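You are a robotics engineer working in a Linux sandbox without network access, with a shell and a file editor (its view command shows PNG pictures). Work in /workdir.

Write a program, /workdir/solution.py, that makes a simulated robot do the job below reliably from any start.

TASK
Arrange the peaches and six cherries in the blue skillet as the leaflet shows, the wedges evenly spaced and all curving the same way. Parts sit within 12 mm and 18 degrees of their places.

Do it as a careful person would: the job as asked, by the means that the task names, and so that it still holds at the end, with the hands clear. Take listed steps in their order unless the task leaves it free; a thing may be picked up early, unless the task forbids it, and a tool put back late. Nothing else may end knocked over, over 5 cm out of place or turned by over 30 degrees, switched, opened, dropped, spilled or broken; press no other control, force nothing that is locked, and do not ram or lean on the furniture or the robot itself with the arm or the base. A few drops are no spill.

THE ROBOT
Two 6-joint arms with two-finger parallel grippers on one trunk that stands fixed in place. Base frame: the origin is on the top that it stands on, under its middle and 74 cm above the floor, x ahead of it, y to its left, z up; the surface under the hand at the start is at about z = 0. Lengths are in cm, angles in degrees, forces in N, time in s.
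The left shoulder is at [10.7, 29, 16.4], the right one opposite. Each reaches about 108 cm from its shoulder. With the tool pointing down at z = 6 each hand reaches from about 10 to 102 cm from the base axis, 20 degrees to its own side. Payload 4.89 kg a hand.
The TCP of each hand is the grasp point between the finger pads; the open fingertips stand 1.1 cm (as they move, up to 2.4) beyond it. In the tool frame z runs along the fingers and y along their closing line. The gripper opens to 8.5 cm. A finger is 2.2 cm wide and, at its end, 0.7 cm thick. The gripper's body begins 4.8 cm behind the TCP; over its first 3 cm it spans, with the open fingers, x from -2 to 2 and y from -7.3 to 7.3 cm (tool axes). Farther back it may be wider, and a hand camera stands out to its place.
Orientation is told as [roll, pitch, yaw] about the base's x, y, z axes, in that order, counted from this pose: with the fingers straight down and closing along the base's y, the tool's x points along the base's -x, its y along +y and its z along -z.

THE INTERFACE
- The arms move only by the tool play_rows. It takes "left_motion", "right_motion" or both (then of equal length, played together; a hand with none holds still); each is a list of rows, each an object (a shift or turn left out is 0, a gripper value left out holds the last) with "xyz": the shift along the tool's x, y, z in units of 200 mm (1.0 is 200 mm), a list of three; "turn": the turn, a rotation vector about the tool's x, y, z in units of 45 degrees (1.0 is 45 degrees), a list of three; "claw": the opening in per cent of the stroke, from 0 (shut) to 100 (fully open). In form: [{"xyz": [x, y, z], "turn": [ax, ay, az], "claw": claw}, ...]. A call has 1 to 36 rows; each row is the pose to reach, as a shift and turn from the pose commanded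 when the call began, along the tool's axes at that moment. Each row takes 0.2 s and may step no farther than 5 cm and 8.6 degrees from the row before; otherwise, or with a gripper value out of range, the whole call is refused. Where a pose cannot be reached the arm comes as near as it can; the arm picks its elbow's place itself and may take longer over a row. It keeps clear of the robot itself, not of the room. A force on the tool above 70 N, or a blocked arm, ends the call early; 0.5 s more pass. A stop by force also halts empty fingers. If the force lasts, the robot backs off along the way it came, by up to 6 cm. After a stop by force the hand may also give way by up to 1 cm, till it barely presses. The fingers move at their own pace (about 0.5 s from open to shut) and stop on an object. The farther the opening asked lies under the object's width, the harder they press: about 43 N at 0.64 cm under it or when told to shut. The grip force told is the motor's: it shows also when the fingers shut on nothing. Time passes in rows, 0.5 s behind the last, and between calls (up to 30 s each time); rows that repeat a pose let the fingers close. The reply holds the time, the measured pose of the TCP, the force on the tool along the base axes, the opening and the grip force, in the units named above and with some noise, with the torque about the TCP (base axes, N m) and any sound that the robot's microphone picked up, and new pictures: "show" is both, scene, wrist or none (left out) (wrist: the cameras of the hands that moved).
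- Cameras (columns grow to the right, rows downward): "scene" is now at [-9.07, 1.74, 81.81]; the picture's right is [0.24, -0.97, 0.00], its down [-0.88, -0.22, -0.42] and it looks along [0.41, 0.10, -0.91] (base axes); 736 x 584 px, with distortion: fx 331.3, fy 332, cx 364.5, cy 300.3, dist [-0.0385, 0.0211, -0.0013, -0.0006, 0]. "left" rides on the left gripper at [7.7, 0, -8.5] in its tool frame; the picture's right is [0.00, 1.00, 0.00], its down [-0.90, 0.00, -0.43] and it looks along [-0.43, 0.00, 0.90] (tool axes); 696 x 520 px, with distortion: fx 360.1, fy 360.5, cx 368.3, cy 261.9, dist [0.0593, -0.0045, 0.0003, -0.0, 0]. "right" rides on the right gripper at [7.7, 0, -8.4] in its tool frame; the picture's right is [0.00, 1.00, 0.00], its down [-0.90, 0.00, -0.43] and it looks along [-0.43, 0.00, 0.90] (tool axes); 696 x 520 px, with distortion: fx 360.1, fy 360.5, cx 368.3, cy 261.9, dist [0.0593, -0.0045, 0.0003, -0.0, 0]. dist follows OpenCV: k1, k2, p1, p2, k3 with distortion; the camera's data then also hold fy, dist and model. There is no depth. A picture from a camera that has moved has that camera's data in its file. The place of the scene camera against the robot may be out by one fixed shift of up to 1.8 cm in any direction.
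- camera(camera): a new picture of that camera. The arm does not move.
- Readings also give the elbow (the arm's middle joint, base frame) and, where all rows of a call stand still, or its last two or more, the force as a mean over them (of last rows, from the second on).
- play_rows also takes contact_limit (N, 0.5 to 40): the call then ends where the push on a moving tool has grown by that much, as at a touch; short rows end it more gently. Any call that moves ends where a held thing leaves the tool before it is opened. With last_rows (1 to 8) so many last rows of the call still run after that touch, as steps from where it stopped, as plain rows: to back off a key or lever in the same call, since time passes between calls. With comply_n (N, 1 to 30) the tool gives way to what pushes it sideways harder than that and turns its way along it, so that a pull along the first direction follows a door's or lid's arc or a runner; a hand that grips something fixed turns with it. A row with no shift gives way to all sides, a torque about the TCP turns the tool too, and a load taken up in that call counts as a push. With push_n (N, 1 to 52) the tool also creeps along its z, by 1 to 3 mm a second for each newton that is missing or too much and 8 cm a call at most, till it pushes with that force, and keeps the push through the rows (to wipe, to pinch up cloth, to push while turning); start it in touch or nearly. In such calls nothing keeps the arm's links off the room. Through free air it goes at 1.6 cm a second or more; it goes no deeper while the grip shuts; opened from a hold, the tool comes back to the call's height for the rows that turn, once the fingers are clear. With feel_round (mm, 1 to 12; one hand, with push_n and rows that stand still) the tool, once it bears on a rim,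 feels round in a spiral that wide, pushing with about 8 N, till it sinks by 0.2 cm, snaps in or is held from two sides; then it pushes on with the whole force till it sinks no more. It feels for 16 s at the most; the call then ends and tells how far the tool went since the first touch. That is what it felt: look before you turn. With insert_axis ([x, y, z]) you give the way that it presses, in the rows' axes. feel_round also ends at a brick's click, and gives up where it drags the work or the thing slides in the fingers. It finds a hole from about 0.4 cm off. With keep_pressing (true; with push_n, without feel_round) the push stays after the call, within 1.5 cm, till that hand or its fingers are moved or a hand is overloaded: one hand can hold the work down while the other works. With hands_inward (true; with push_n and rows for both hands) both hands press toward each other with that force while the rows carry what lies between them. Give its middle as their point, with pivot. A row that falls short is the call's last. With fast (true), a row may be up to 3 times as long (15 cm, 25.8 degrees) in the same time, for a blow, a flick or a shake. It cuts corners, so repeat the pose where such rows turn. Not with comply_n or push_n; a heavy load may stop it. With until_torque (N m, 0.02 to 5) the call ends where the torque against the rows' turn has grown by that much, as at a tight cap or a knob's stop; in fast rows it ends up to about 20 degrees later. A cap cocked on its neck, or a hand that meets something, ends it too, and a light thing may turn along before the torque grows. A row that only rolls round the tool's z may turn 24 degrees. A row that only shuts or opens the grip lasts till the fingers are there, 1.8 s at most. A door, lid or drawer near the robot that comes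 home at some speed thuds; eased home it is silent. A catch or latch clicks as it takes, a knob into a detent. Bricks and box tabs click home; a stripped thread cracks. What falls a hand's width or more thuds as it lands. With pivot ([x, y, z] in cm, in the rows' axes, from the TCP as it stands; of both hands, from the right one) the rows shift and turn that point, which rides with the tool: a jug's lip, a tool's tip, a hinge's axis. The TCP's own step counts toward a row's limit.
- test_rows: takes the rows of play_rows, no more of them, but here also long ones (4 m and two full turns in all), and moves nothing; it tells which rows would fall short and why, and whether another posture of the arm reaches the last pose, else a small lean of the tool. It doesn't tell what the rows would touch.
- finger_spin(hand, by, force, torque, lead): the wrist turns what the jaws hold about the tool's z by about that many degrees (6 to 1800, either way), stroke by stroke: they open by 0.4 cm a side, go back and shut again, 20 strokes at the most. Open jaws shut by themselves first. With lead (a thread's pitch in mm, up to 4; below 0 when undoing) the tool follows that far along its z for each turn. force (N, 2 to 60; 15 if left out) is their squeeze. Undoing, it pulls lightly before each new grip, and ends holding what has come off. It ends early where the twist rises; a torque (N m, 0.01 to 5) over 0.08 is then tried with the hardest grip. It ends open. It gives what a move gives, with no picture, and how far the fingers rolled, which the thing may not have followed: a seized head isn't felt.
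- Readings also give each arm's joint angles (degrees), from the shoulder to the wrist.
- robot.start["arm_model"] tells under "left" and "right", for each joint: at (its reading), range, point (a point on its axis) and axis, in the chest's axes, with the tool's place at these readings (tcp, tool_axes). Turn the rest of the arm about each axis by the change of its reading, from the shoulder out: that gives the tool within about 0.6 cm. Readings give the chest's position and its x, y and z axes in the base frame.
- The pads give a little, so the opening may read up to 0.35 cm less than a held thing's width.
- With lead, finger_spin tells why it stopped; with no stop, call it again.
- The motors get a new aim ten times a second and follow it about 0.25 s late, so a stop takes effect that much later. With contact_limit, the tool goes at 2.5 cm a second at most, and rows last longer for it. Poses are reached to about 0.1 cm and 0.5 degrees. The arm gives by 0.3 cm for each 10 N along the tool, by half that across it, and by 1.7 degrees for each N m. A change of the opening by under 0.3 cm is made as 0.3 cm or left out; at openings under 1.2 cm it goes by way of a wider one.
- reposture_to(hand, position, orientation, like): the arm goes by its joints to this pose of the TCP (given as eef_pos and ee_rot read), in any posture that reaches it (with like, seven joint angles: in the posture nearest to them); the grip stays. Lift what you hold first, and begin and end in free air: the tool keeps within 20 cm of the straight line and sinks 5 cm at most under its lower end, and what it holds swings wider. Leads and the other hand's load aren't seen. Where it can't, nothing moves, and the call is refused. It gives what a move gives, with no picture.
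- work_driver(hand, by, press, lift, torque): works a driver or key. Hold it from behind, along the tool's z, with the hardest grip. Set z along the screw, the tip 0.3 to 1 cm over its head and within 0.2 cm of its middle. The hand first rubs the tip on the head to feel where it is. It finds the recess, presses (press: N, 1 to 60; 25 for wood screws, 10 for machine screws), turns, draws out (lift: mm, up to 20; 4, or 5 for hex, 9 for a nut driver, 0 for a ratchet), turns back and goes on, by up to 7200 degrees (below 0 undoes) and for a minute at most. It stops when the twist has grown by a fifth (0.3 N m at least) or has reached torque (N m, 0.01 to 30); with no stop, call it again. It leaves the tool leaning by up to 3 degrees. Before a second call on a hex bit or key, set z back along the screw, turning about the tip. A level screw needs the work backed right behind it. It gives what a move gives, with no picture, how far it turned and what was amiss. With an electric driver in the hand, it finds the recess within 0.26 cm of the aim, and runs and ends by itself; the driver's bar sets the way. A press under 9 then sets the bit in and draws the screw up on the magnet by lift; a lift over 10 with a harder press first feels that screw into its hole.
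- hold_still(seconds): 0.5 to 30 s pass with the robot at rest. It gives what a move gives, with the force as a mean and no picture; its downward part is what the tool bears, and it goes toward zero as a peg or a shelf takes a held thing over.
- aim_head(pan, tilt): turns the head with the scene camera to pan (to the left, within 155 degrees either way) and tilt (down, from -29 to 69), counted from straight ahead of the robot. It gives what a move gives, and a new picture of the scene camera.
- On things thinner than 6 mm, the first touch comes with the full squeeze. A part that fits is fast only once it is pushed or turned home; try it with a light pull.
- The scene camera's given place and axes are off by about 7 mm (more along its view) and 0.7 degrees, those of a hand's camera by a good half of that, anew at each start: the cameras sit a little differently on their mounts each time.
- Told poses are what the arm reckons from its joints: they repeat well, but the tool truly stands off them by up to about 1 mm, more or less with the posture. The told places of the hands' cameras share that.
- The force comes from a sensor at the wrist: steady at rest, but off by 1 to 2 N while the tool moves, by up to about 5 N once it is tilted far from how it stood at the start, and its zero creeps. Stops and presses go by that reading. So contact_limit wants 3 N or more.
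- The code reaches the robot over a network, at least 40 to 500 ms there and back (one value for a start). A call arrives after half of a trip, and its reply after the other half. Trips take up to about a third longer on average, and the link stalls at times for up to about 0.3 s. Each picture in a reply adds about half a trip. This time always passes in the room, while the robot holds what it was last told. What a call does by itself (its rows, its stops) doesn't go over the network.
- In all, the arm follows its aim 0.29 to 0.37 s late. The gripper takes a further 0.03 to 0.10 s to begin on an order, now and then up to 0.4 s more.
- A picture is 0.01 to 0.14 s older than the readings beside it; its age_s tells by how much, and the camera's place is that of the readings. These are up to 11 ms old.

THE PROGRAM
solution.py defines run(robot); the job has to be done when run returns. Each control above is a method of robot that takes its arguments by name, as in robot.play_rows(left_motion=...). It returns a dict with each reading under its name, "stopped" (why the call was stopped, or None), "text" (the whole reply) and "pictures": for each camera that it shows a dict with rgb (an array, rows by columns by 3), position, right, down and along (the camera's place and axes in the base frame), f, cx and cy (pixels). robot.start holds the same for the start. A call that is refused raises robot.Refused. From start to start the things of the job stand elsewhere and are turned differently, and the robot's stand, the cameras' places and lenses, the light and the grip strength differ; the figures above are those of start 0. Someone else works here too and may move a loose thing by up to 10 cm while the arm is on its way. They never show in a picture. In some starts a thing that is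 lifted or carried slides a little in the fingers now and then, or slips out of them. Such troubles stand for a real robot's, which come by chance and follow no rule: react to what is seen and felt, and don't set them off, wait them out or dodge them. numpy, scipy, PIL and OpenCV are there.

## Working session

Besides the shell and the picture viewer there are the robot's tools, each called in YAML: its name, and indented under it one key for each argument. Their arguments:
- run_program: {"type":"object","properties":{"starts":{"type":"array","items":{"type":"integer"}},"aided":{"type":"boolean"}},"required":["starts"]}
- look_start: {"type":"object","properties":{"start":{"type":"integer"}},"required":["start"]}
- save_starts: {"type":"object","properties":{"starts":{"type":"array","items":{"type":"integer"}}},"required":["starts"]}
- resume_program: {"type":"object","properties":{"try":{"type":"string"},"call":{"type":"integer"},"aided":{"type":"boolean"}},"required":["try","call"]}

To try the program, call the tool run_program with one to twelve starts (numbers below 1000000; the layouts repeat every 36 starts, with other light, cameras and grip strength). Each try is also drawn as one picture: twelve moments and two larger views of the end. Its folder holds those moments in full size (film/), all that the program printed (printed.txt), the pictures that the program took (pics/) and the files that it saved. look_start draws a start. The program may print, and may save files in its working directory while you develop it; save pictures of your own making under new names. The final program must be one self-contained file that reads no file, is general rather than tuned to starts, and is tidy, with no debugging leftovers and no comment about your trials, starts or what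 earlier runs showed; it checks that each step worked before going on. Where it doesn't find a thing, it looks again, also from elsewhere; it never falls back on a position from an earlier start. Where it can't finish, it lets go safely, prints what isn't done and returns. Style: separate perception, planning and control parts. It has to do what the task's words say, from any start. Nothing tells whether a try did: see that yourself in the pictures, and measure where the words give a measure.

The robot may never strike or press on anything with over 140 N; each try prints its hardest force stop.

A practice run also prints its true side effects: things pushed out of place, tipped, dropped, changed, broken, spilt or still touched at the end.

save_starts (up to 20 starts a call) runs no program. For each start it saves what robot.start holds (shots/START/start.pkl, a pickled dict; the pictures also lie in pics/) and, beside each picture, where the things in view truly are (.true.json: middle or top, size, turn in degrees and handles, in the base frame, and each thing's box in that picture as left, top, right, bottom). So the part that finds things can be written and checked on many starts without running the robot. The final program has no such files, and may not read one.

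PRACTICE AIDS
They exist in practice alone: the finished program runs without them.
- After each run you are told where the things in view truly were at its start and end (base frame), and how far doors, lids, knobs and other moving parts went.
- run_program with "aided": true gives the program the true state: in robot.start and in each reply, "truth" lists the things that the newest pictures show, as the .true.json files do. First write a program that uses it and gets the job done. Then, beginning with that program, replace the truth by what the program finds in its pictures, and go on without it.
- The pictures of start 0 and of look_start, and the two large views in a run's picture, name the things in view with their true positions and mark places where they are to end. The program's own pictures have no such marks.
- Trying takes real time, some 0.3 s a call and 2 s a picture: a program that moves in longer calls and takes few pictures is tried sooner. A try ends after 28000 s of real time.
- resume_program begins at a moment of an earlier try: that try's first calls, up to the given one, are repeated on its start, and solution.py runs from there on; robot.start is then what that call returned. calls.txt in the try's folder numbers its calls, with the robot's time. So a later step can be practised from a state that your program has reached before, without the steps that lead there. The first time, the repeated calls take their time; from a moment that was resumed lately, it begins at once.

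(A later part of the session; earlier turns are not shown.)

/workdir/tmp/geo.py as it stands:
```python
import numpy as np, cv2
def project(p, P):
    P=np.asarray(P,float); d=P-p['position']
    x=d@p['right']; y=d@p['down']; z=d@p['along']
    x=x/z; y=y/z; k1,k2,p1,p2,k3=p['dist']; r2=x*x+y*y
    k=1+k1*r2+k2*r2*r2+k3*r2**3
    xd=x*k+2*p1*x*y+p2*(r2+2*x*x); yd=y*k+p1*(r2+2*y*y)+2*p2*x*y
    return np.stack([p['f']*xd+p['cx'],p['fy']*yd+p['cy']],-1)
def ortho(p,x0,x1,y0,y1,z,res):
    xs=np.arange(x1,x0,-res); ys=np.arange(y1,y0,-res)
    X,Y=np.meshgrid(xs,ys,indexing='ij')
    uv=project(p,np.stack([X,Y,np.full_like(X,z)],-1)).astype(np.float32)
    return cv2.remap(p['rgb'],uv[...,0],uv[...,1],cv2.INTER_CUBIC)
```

View /workdir/tmp/o_0.png

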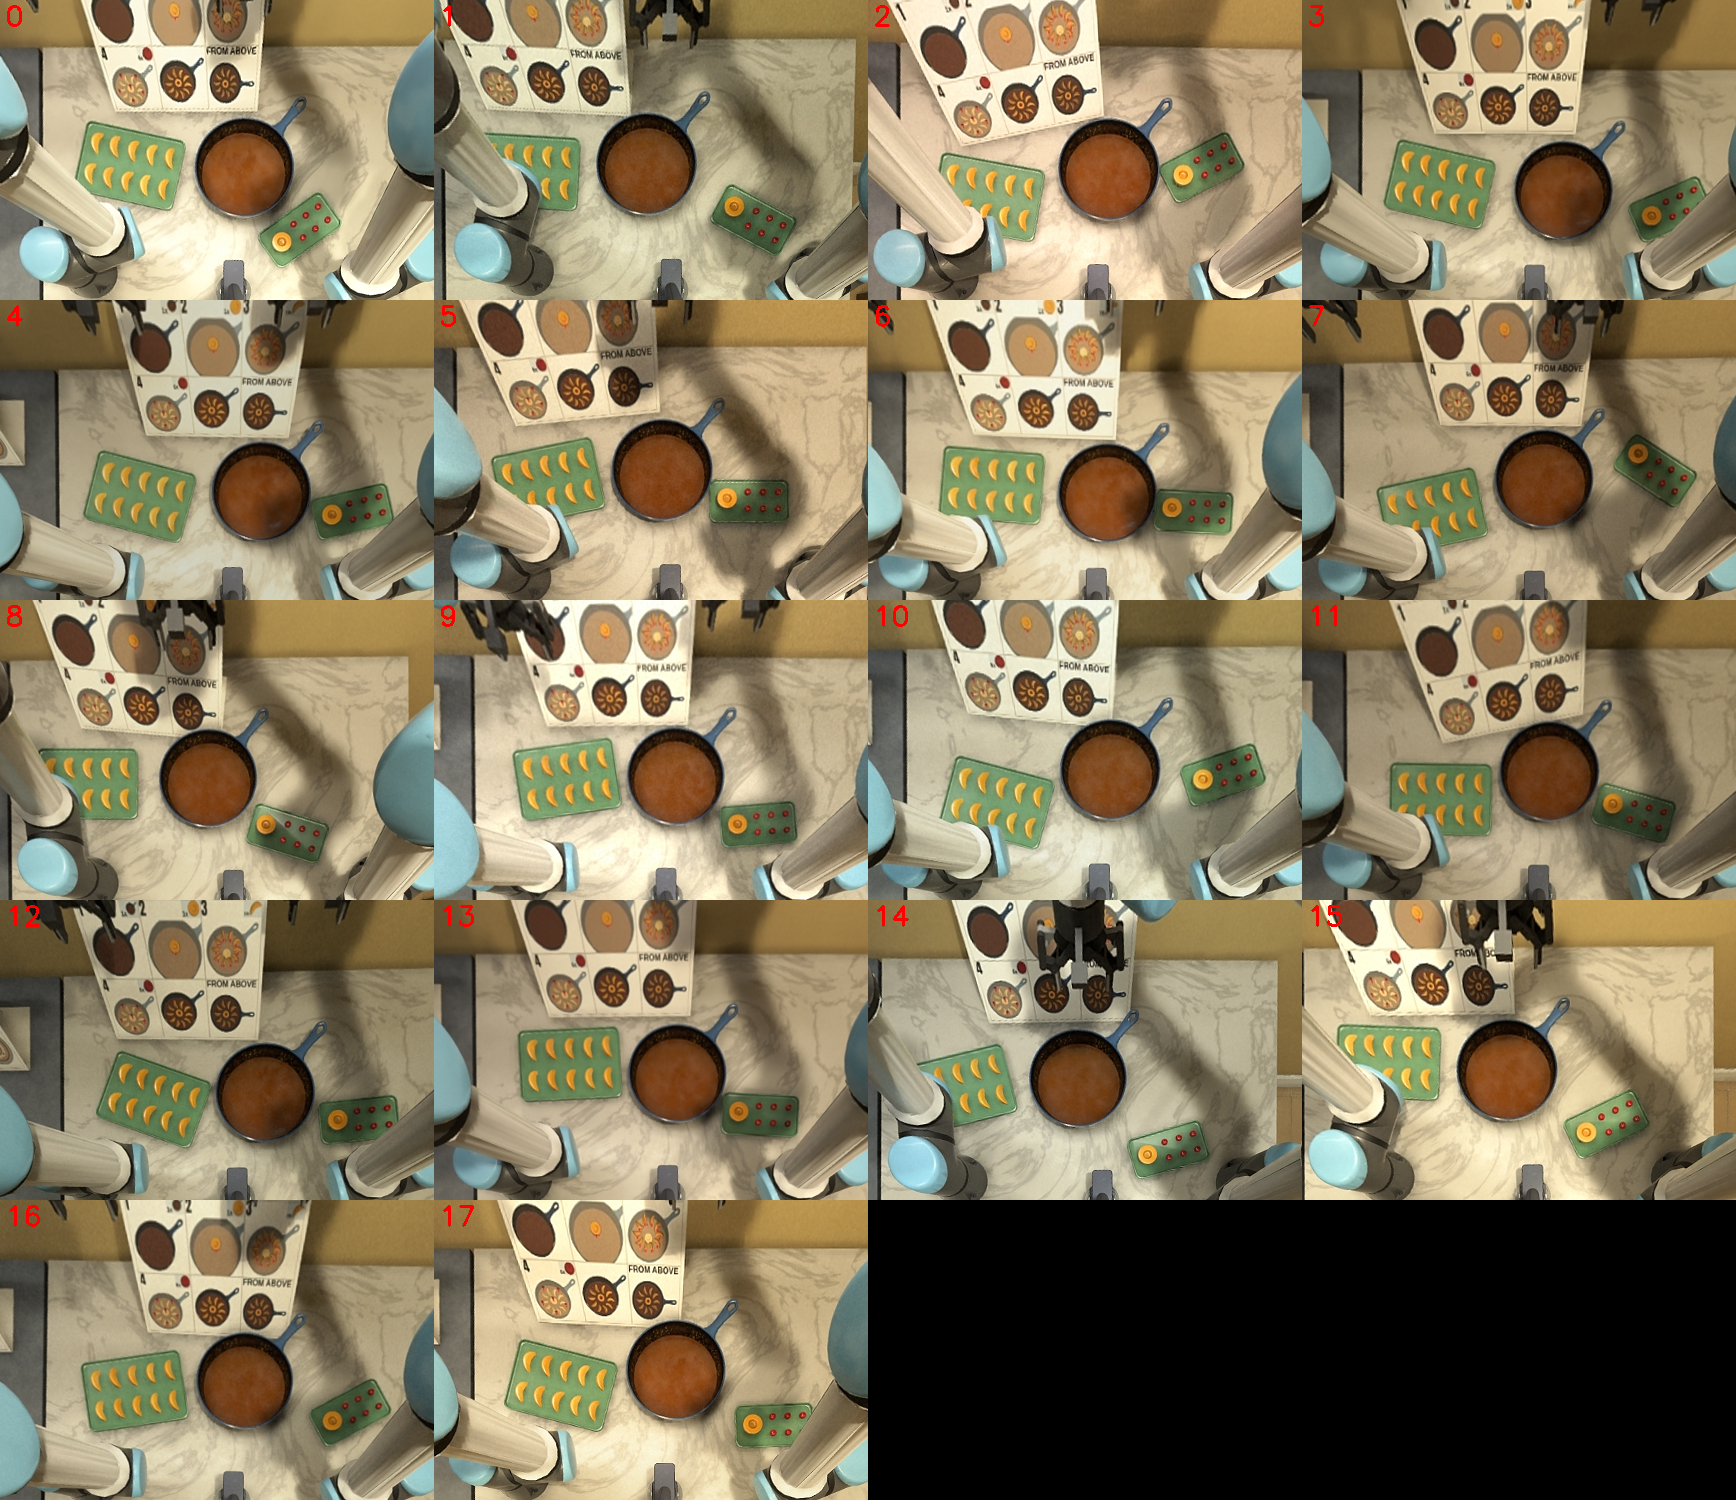

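View /workdir/tmp/o_1.png

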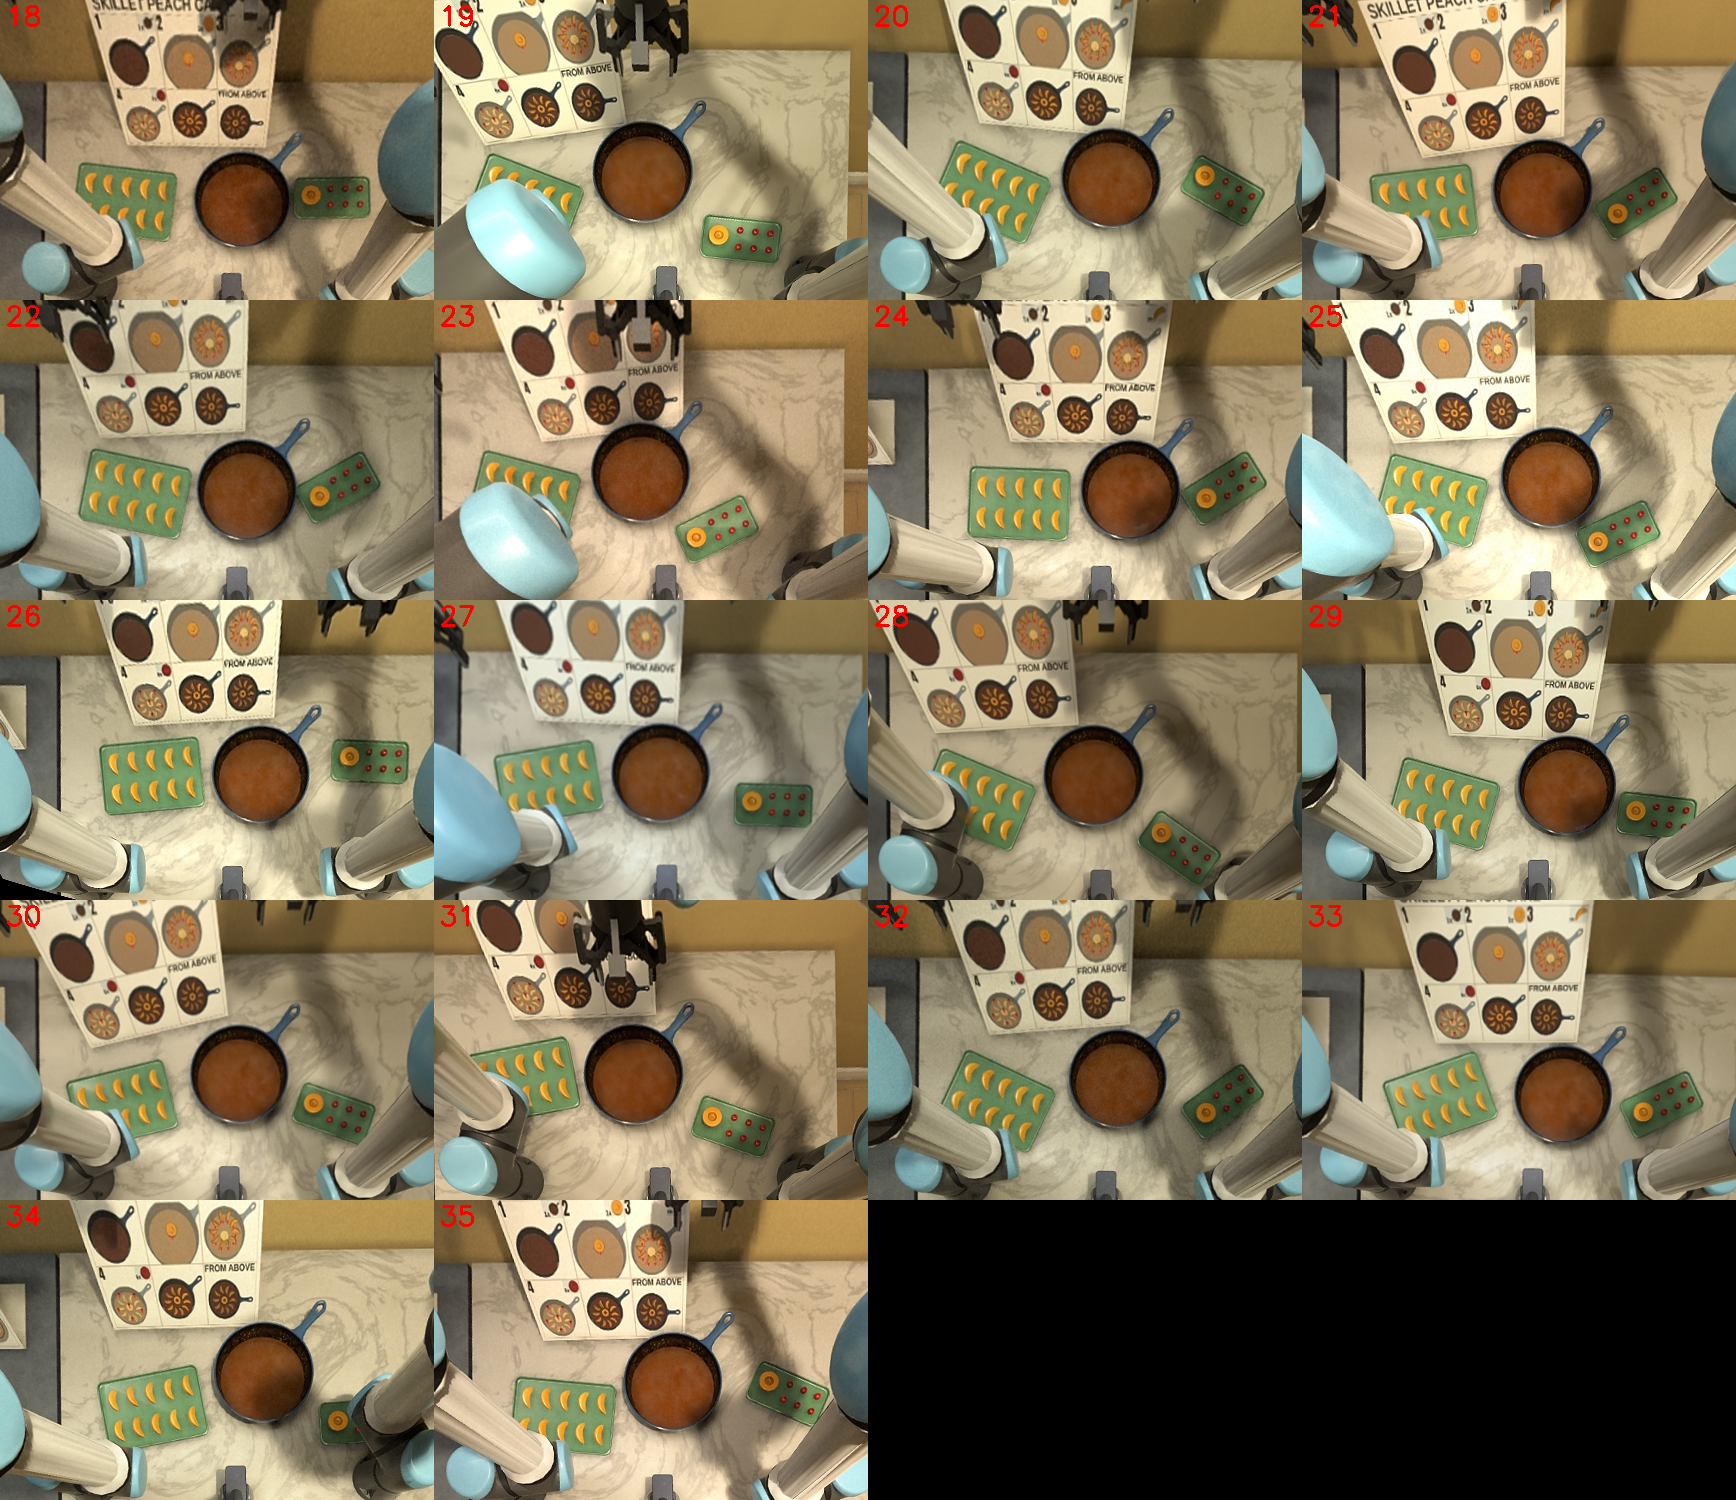

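```bash
cd /workdir; mkdir -p dev; cat > dev/base.py <<'E'
import math, pickle, json
import numpy as np, cv2
from scipy.spatial.transform import Rotation as Rot

R0 = np.diag([-1.0, 1.0, -1.0])
def rot_of(rpy):
    return Rot.from_euler('xyz', rpy, degrees=True).as_matrix() @ R0

LOG = []
class Arm:
    def __init__(self, robot, side):
        self.robot, self.side = robot, side
        self.take(robot.start)
        self.cp, self.cR = self.p.copy(), self.R.copy()
    def take(self, r):
        s = self.side
        self.r = r
        self.p = np.array(r[s+'_eef_pos'], float); self.R = rot_of(r[s+'_ee_rot'])
        self.gap = r[s+'_finger_gap']; self.grip = r[s+'_gripper_force']; self.F = r[s+'_wrist_force']
    def rows(self, p, R, step=4.0, astep=8.0):
        dp = self.cR.T @ (np.array(p, float) - self.cp)
        rv = Rot.from_matrix(self.cR.T @ R).as_rotvec(degrees=True)
        n = max(1, math.ceil(np.linalg.norm(dp)/step), math.ceil(np.linalg.norm(rv)/astep))
        return [{'xyz': (dp*k/n/20).tolist(), 'turn': (rv*k/n/45).tolist()} for k in range(1, n+1)]
    def move(self, p, rpy=(0,0,0), gap=None, step=4.0, hold=1, tag=None, **kw):
        R = rot_of(rpy)
        rows = self.rows(p, R, step)
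        rows += [dict(rows[-1]) for _ in range(hold)]
        if gap is not None:
            for r in rows: r['claw'] = float(np.clip(gap/8.5*100, 0, 100))
        r = self.robot.play_rows(**{self.side+'_motion': rows}, **kw)
        self.take(r)
        if r['stopped']:
            self.cp, self.cR = self.p.copy(), self.R.copy()
        else:
            self.cp, self.cR = np.array(p, float), R
        print(self.side, tag, 'to', np.round(p,2), rpy, '->', self.p, r[self.side+'_ee_rot'], 'gap', self.gap, 'grip', self.grip, 'F', self.F, 'q', r[self.side+'_joint angles'], r['stopped'], 't', r['time'])
        return r
    def shot(self, tag):
        r = self.robot.camera(camera=self.side)
        LOG.append((tag, self.side, r))
        return r
def dump():
    pickle.dump(LOG, open('log.pkl', 'wb'))
E
cat > dev/e1.py <<'E'
def run(robot):
    L, Rr = Arm(robot,'left'), Arm(robot,'right')
    print(robot.start.get('truth'))
    L.move(L.p+[0,0,8]); L.move([36,31,30])
    Rr.move(Rr.p+[0,0,8]); Rr.move([35,-3,32])
    r = Rr.shot('skillet_hi'); print(r['text']); print(r.keys()); print(r.get('truth'))
    Rr.move([38,-3,28],(0,25,0)); Rr.shot('skillet_top')
    Rr.move([42,2,20],(0,-20,0)); Rr.shot('leaf1')
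    Rr.move([48,2,15],(0,-30,0)); Rr.shot('leaf2')
    Rr.move([50,2,12],(0,-30,0)); Rr.shot('leaf3')
    Rr.move([50,15,12],(0,-30,0)); Rr.shot('leaf4')
    Rr.move([40,12,22],(0,-35,0)); Rr.shot('leaf_all')
    Rr.move([22,-20,20]); Rr.shot('cher_hi')
    Rr.move([18,-18,8]); Rr.shot('cher_lo')
    L.move([36,31,20]); L.shot('wedge_hi')
    L.move([36,31,8]); L.shot('wedge_lo')
    L.move([36,31,6],(0,0,90)); L.shot('wedge_lo90')
    L.move([36,31,6],(0,0,0)); L.move([36,31,6],(0,0,-90)); L.shot('wedge_lo-90')
    L.move([36,31,20],(0,0,0))
    LOG.append(('scene','scene',robot.camera(camera='scene')))
    dump()
E
cat dev/base.py dev/e1.py > solution.py
```

```text
(no output)
```

run_program:
  starts: [0]
  aided: true

```text
start 0: the program ran to its end; ended at 46 s after 32 calls; force stops 0; side effects: none; picture: runs/004_start0/film.png
truly, at the start (base frame, cm): peach wedge middle [35.4, 42.4, 1.1], turned -12.0 degrees; peach wedge middle [34.2, 37.0, 1.1], turned -8.0 degrees; peach wedge middle [33.1, 31.6, 1.1], turned -18.0 degrees; peach wedge middle [31.9, 26.2, 1.1], turned -9.0 degrees; peach wedge middle [30.7, 20.9, 1.1], turned -11.0 degrees; peach wedge middle [44.4, 40.4, 1.1], turned -18.0 degrees; peach wedge middle [43.2, 35.0, 1.1], turned -7.0 degrees; peach wedge middle [42.1, 29.6, 1.1], turned -15.0 degrees; peach wedge middle [40.9, 24.3, 1.1], turned -15.0 degrees; peach wedge middle [39.7, 18.9, 1.1], turned -7.0 degrees; peach half middle [14.7, -14.0, 1.7], turned -54.0 degrees; candied cherry middle [16.3, -20.4, 1.3], turned -54.0 degrees; candied cherry middle [18.9, -24.0, 1.3], turned -4.0 degrees; candied cherry middle [21.4, -27.6, 1.3], turned 46.0 degrees; candied cherry middle [20.2, -17.6,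 1.3], turned 96.0 degrees; candied cherry middle [22.8, -21.2, 1.3], turned 146.0 degrees
truly, at the end (base frame, cm): peach wedge middle [35.4, 42.4, 1.1], turned -12.0 degrees; peach wedge middle [34.2, 37.0, 1.1], turned -8.0 degrees; peach wedge middle [33.1, 31.6, 1.1], turned -18.0 degrees; peach wedge middle [31.9, 26.2, 1.1], turned -9.0 degrees; peach wedge middle [30.7, 20.9, 1.1], turned -11.0 degrees; peach wedge middle [44.4, 40.4, 1.1], turned -18.0 degrees; peach wedge middle [43.2, 35.0, 1.1], turned -7.0 degrees; peach wedge middle [42.1, 29.6, 1.1], turned -15.0 degrees; peach wedge middle [40.9, 24.3, 1.1], turned -15.0 degrees; peach wedge middle [39.7, 18.9, 1.1], turned -7.0 degrees; peach half middle [14.7, -14.0, 1.7], turned -54.0 degrees; candied cherry middle [16.3, -20.4, 1.3], turned -54.0 degrees; candied cherry middle [18.9, -24.0, 1.3], turned -4.0 degrees; candied cherry middle [21.4, -27.6, 1.3], turned 46.0 degrees; candied cherry middle [20.2, -17.6, 1.3], turned 96.0 degrees; candied cherry middle [22.8, -21.2, 1.3], turned 146.0 degrees
 [1.9, 1.9, 1.7], 'yaw': 146.0, 'tilt': 0, 'foot_top_z': [0.5, 2.2]}]
right None to [38 -3 28] (0, 25, 0) -> [38.03 -3.03 28.02] [-0.1, 25.1, 0.0] gap 8.51 grip 0.1 F [0.3, 0.0, 0.9] q [29.2, 10.5, 0.0, 86.0, 74.2, 78.1, 26.8] None t 10.1
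right None to [42  2 20] (0, -20, 0) -> [41.99  1.95 20.04] [-0.1, -20.1, 0.1] gap 8.51 grip 0.1 F [-0.6, -0.3, -0.6] q [42.9, 8.0, 0.0, 109.9, 132.9, 103.6, 41.0] None t 12.7
right None to [48  2 15] (0, -30, 0) -> [47.99  2.   15.  ] [-0.2, -30.1, 0.2] gap 8.51 grip 0.0 F [-0.8, -0.4, -0.7] q [41.3, 16.8, 0.0, 113.2, 153.4, 109.4, 37.1] None t 14.5
right None to [50  2 12] (0, -30, 0) -> [49.95  1.96 11.97] [-0.2, -30.1, 0.1] gap 8.51 grip 0.0 F [-1.1, -1.1, -0.9] q [39.9, 21.1, 0.0, 112.9, 157.9, 108.9, 35.7] None t 16.1
right None to [50 15 12] (0, -30, 0) -> [49.96 14.98 11.96] [-0.3, -30.2, 0.2] gap 8.51 grip 0.1 F [-1.3, -0.8, -1.0] q [49.0, 32.4, 0.0, 93.4, 146.5, 112.4, 44.8] None t 18.4
right None to [40 12 22] (0, -35, 0) -> [39.95 11.91 21.96] [-0.1, -34.9, 0.2] gap 8.51 grip 0.1 F [-0.5, -0.7, -1.6] q [56.1, 16.8, 0.0, 102.0, 140.1, 118.3, 50.5] None t 20.6
right None to [ 22 -20  20] (0, 0, 0) -> [ 22.04 -20.03  19.95] [0.1, -0.1, 0.1] gap 8.51 grip 0.1 F [0.1, -0.1, 0.1] q [24.3, -36.1, 0.0, 135.8, 99.8, 90.0, 24.3] None t 24.1
right None to [ 18 -18   8] (0, 0, 0) -> [ 18.01 -18.03   7.99] [0.0, -0.1, 0.1] gap 8.51 grip 0.0 F [0.2, 0.1, 0.5] q [33.5, -26.8, 0.0, 151.2, 124.4, 90.1, 33.4] None t 26.3
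left None to [36 31 20] (0, 0, 0) -> [36.01 31.01 20.01] [0.1, -0.1, -0.1] gap 8.51 grip 0.1 F [0.8, -0.2, 0.8] q [-4.6, -26.3, 0.0, 131.6, 105.4, 90.1, -4.7] None t 28.4
left None to [36 31  8] (0, 0, 0) -> [35.94 30.98  8.02] [0.1, -0.1, -0.1] gap 8.51 grip 0.0 F [0.5, -0.8, 0.0] q [-4.6, -15.1, 0.0, 145.2, 130.2, 90.1, -4.7] None t 30.4
left None to [36 31  6] (0, 0, 90) -> [36.01 30.97  6.  ] [0.0, 0.0, 89.9] gap 8.51 grip 0.1 F [0.8, -0.5, 0.7] q [-4.6, -11.7, 0.0, 146.9, 135.2, 90.0, 85.3] None t 34.2
left None to [36 31  6] (0, 0, 0) -> [36.   30.96  5.98] [0.1, -0.1, 0.0] gap 8.51 grip 0.1 F [1.0, 0.2, 0.0] q [-4.5, -11.7, 0.0, 146.9, 135.3, 90.1, -4.5] None t 38.0
left None to [36 31  6] (0, 0, -90) -> [36.   30.95  5.95] [0.1, 0.1, -89.9] gap 8.51 grip 0.0 F [1.1, 0.2, 0.0] q [-4.5, -11.6, 0.0, 147.0, 135.5, 90.1, -94.4] None t 41.5
left None to [36 31 20] (0, 0, 0) -> [36.   30.96 19.99] [0.0, -0.2, -0.1] gap 8.51 grip 0.0 F [0.6, -0.2, 0.2] q [-4.6, -26.4, 0.0, 131.6, 105.4, 89.9, -4.7] None t 45.3
```

```bash
cd /workdir/runs/004_start0; ls . pics film; head -c 3500 printed.txt | cut -c1-900; cat calls.txt | head; python3 - <<'E'
import pickle,cv2,numpy as np
L=pickle.load(open('log.pkl','rb'))
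ims=[]
for tag,side,r in L:
    if side=='scene': continue
    im=r['pictures'][side]['rgb'][::-1,::-1,::-1].copy()
    cv2.putText(im,tag,(5,25),0,0.9,(0,0,255),2); ims.append(im)
print(len(ims))
cv2.imwrite('/workdir/tmp/a.png',np.vstack([np.hstack(ims[0:3]),np.hstack(ims[3:6])]))
cv2.imwrite('/workdir/tmp/b.png',np.vstack([np.hstack(ims[7:10]),np.hstack(ims[10:13])]))
E
```

```text
.:
calls.txt
film
film.png
log.pkl
pics
printed.txt
solution.py

film:
00_0s.png
01_5s.png
02_13s.png
03_13s.png
04_18s.png
05_24s.png
06_30s.png
07_38s.png
08_45s.png
09_45s.png
10_46s.png
11_46s.png

pics:
000_left.json
000_left.png
000_right.json
000_right.png
000_scene.json
000_scene.png
006_right.json
006_right.png
008_right.json
008_right.png
011_right.json
011_right.png
013_right.json
013_right.png
015_right.json
015_right.png
018_right.json
018_right.png
020_right.json
020_right.png
023_right.json
023_right.png
025_right.json
025_right.png
027_left.json
027_left.png
030_left.json
030_left.png
032_left.json
032_left.png
036_left.json
036_left.png
039_scene.json
039_scene.png
[{'name': 'peach wedge', 'centre': [35.4, 42.4, 1.1], 'size': [6.2, 2.6, 2.1], 'yaw': -12.0, 'tilt': 25, 'foot_top_z': [-0.4, 2.6]}, {'name': 'peach wedge', 'centre': [34.2, 37.0, 1.1], 'size': [6.2, 2.6, 2.1], 'yaw': -8.0, 'tilt': 25, 'foot_top_z': [-0.4, 2.6]}, {'name': 'peach wedge', 'centre': [33.1, 31.6, 1.1], 'size': [6.2, 2.6, 2.1], 'yaw': -18.0, 'tilt': 25, 'foot_top_z': [-0.4, 2.6]}, {'name': 'peach wedge', 'centre': [31.9, 26.2, 1.1], 'size': [6.2, 2.6, 2.1], 'yaw': -9.0, 'tilt': 25, 'foot_top_z': [-0.4, 2.6]}, {'name': 'peach wedge', 'centre': [30.7, 20.9, 1.1], 'size': [6.2, 2.6, 2.1], 'yaw': -11.0, 'tilt': 25, 'foot_top_z': [-0.4, 2.6]}, {'name': 'peach wedge', 'centre': [44.4, 40.4, 1.1], 'size': [6.2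, 2.6, 2.1], 'yaw': -18.0, 'tilt': 25, 'foot_top_z': [-0.4, 2.6]}, {'name': 'peach wedge', 'centre': [43.2, 35.0, 1.1], 'size': [6.2, 2.6, 2.1], 'yaw': -7.0, 'tilt': 25, 'foot_
left None to [55.7  45.7  33.87] (0, 0, 0) -> [55.66 45.66 33.92] [0.1, -0.1, -0.1] gap 8.51 grip 0.1 F [0.0, 0.1, 0.0] q [-19.8, -1.7, 0.0, 92.9, 91.3, 90.1, -19.9] None t 1.6
left None to [36 31 30] (0, 0, 0) -> [35.97 30.98 30.  ] [0.1, -0.2, -0.1] gap 8.51 grip 0.0 F [0.3, 0.1, 0.6] q [-4.6, -28.5, 0.0, 117.9, 89.5, 90.1, -4.7] None t 4.0
right None to [56.09 -1.76 32.53] (0, 0, 0) -> [56.06 -1.77 32.52] [0.0, 0.0, 0.0] gap 8.51 grip 0.1 F [-0.1, -0.1, -0.1] q [26.8, 18.7, 0.0, 71.3, 89.9, 90.0, 26.7] None t 5.5
right None to [35 -3 32] (0, 0, 0) -> [35.   -3.02 32.  ] [0.0, -0.1, 0.0] gap 8.51 grip 0.2 F [0.3, 0.0, -0.4] q [37.4, -3.3, 0.0, 97.1, 93.9, 90.1, 37.4] None t 7.8
taken
dict_keys(['stopped', 'text', 'taken', 'truth', 'pictures'])
[{'name': 'peach wedge', 'centre': [35.4, 42.4, 1.1], 'size': [6.2, 2.6, 2.1], 'yaw': -12.0, 'tilt': 25, 'foot_top_z': [-0.4, 2.6]}, {'name': 'peach wedge', 'centre': [34.2, 37.0, 1.1], 'size': [6.2, 2.6, 2.1], 'yaw': -8.0, 'tilt': 25, 'foot_top_z': [-0.4, 2.6]}, {'name': 'peach wedge', 'centre': [33.1, 31.6, 1.1], 'size': [6.2, 2.6, 2.1], 'yaw': -18.0, 'tilt': 25, 'foot_top_z': [-0.4, 2.6]}, {'name': 'peach wedge', 'centre': [31.9, 26.2, 1.1], 'size': [6.2, 2.6, 2.1], 'yaw': -9.0, 'tilt': 25, 'foot_top_z': [-0.4, 2.6]}, {'name': 'peach wedge', 'centre': [30.7, 20.9, 1.1], 'size': [6.2, 2.6, 2.1], 'yaw': -11.0, 'tilt': 25,
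1 1.6 s play_rows
2 4.0 s play_rows
3 5.5 s play_rows
4 7.8 s play_rows
5 8.1 s camera
6 10.1 s play_rows
7 10.3 s camera
8 12.7 s play_rows
9 12.9 s camera
10 14.5 s play_rows
13
```

View /workdir/tmp/a.png

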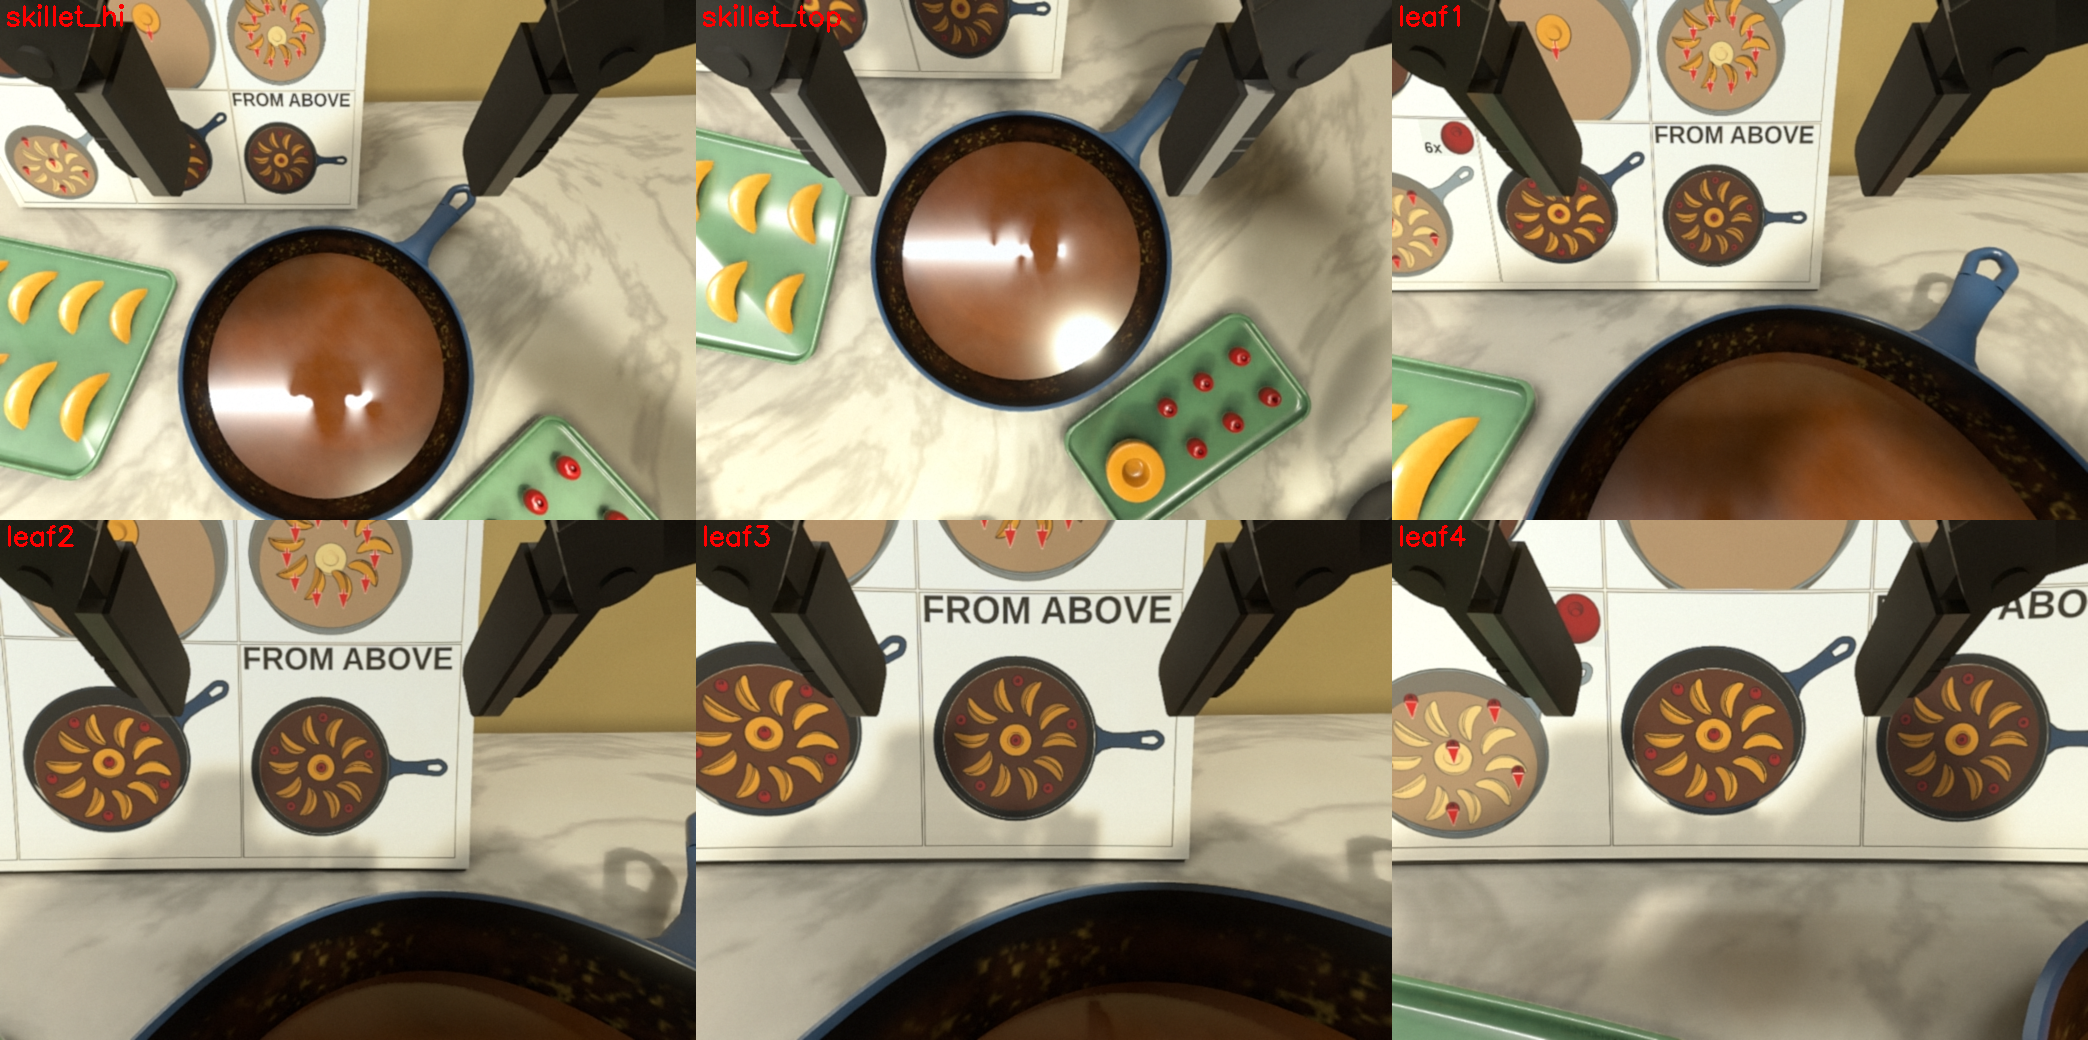

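View /workdir/tmp/b.png

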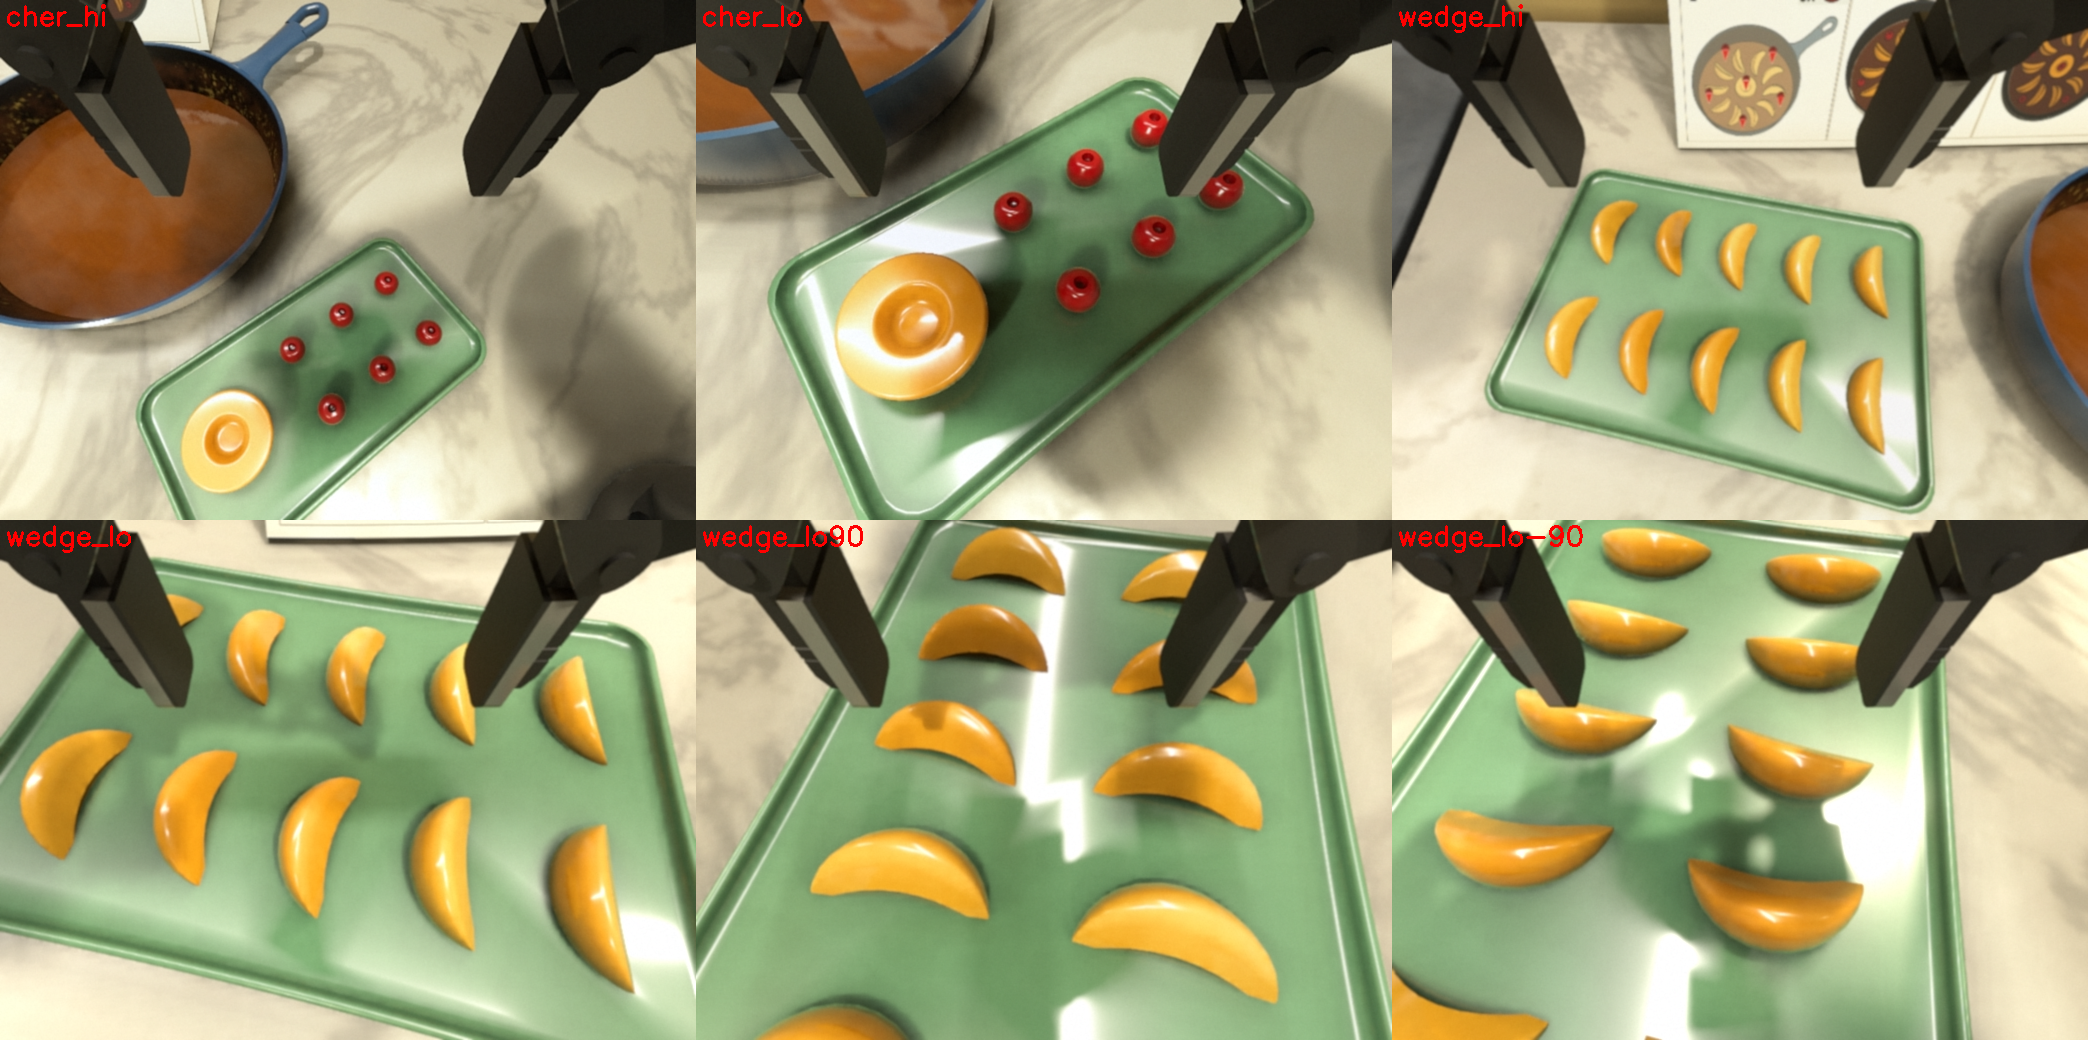

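View /workdir/runs/004_start0/film.png

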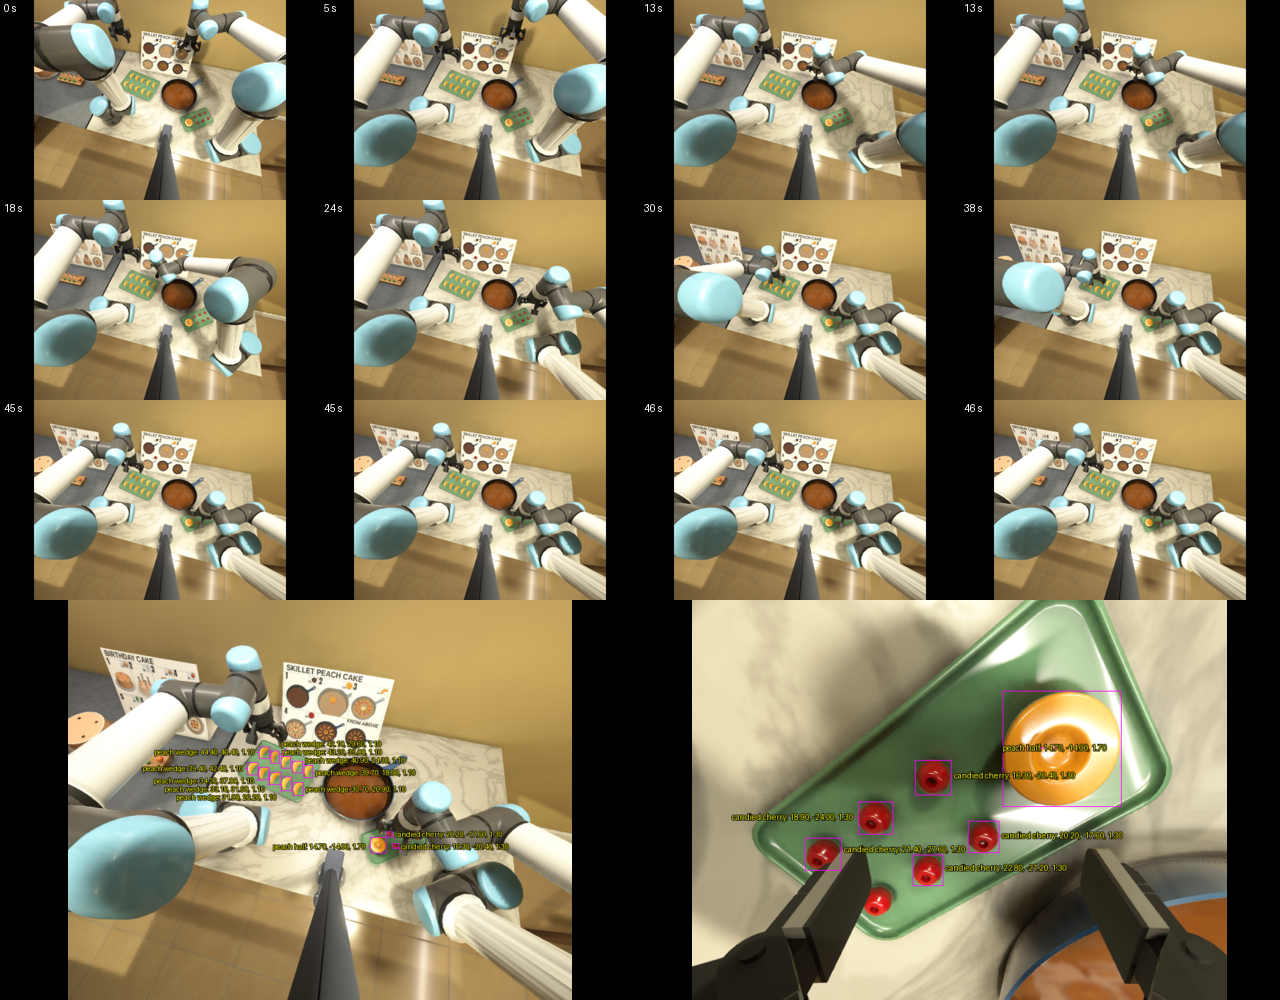

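```bash
cd /workdir; cat > tmp/leaf.py <<'E'
import sys; sys.path.insert(0,'/workdir/tmp')
from geo import *
import pickle
from scipy.optimize import minimize
L={t:r['pictures'][s] for t,s,r in pickle.load(open('runs/004_start0/log.pkl','rb'))}
def view(p,x0,yaw,lean,res,u0=-8,u1=8,v0=0,v1=14,y0=1.0):
    a=np.radians(yaw); l=np.radians(lean)
    n=np.array([np.cos(a),np.sin(a),0]); eu=np.array([np.sin(a),-np.cos(a),0]); ev=n*np.sin(l)+np.array([0,0,np.cos(l)])
    U,V=np.meshgrid(np.arange(u0,u1,res),np.arange(v1,v0,-res))
    P=np.array([x0,y0,0])+U[...,None]*eu+V[...,None]*ev
    uv=project(p,P).astype(np.float32)
    return cv2.remap(p['rgb'],uv[...,0],uv[...,1],cv2.INTER_CUBIC)
def cost(x):
    ims=[view(L[k],*x,0.08,-5,6,1,12)[...,0].astype(np.float32) for k in ('leaf1','leaf2','leaf3','skillet_hi')]
    ims=[cv2.GaussianBlur(i,(0,0),SG) for i in ims]
    ims=[(i-i.mean())/i.std() for i in ims]
    return sum(((i-ims[1])**2).mean() for i in ims)
if __name__=='__main__':
    x=[56,0,30]
    for SG in (8,3,1):
        r=minimize(cost,x,method='Nelder-Mead',options=dict(initial_simplex=np.array(x)+np.vstack([np.zeros(3),np.diag([1,3,3])])))
        x=r.x; print(x,r.fun)
    im=view(L['leaf3'],*x,0.0125,-6,8,1,11.5)
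    cv2.imwrite('tmp/a.png',im[:,:,::-1])
E
python3 tmp/leaf.py
```

```text
[55.43359913  1.09063617 16.51674652] 0.1109907478094101
[55.27782793 -0.96201526 19.19585271] 0.16104662418365479
[54.84122111 -1.07854201 22.267073  ] 0.24815499782562256
```

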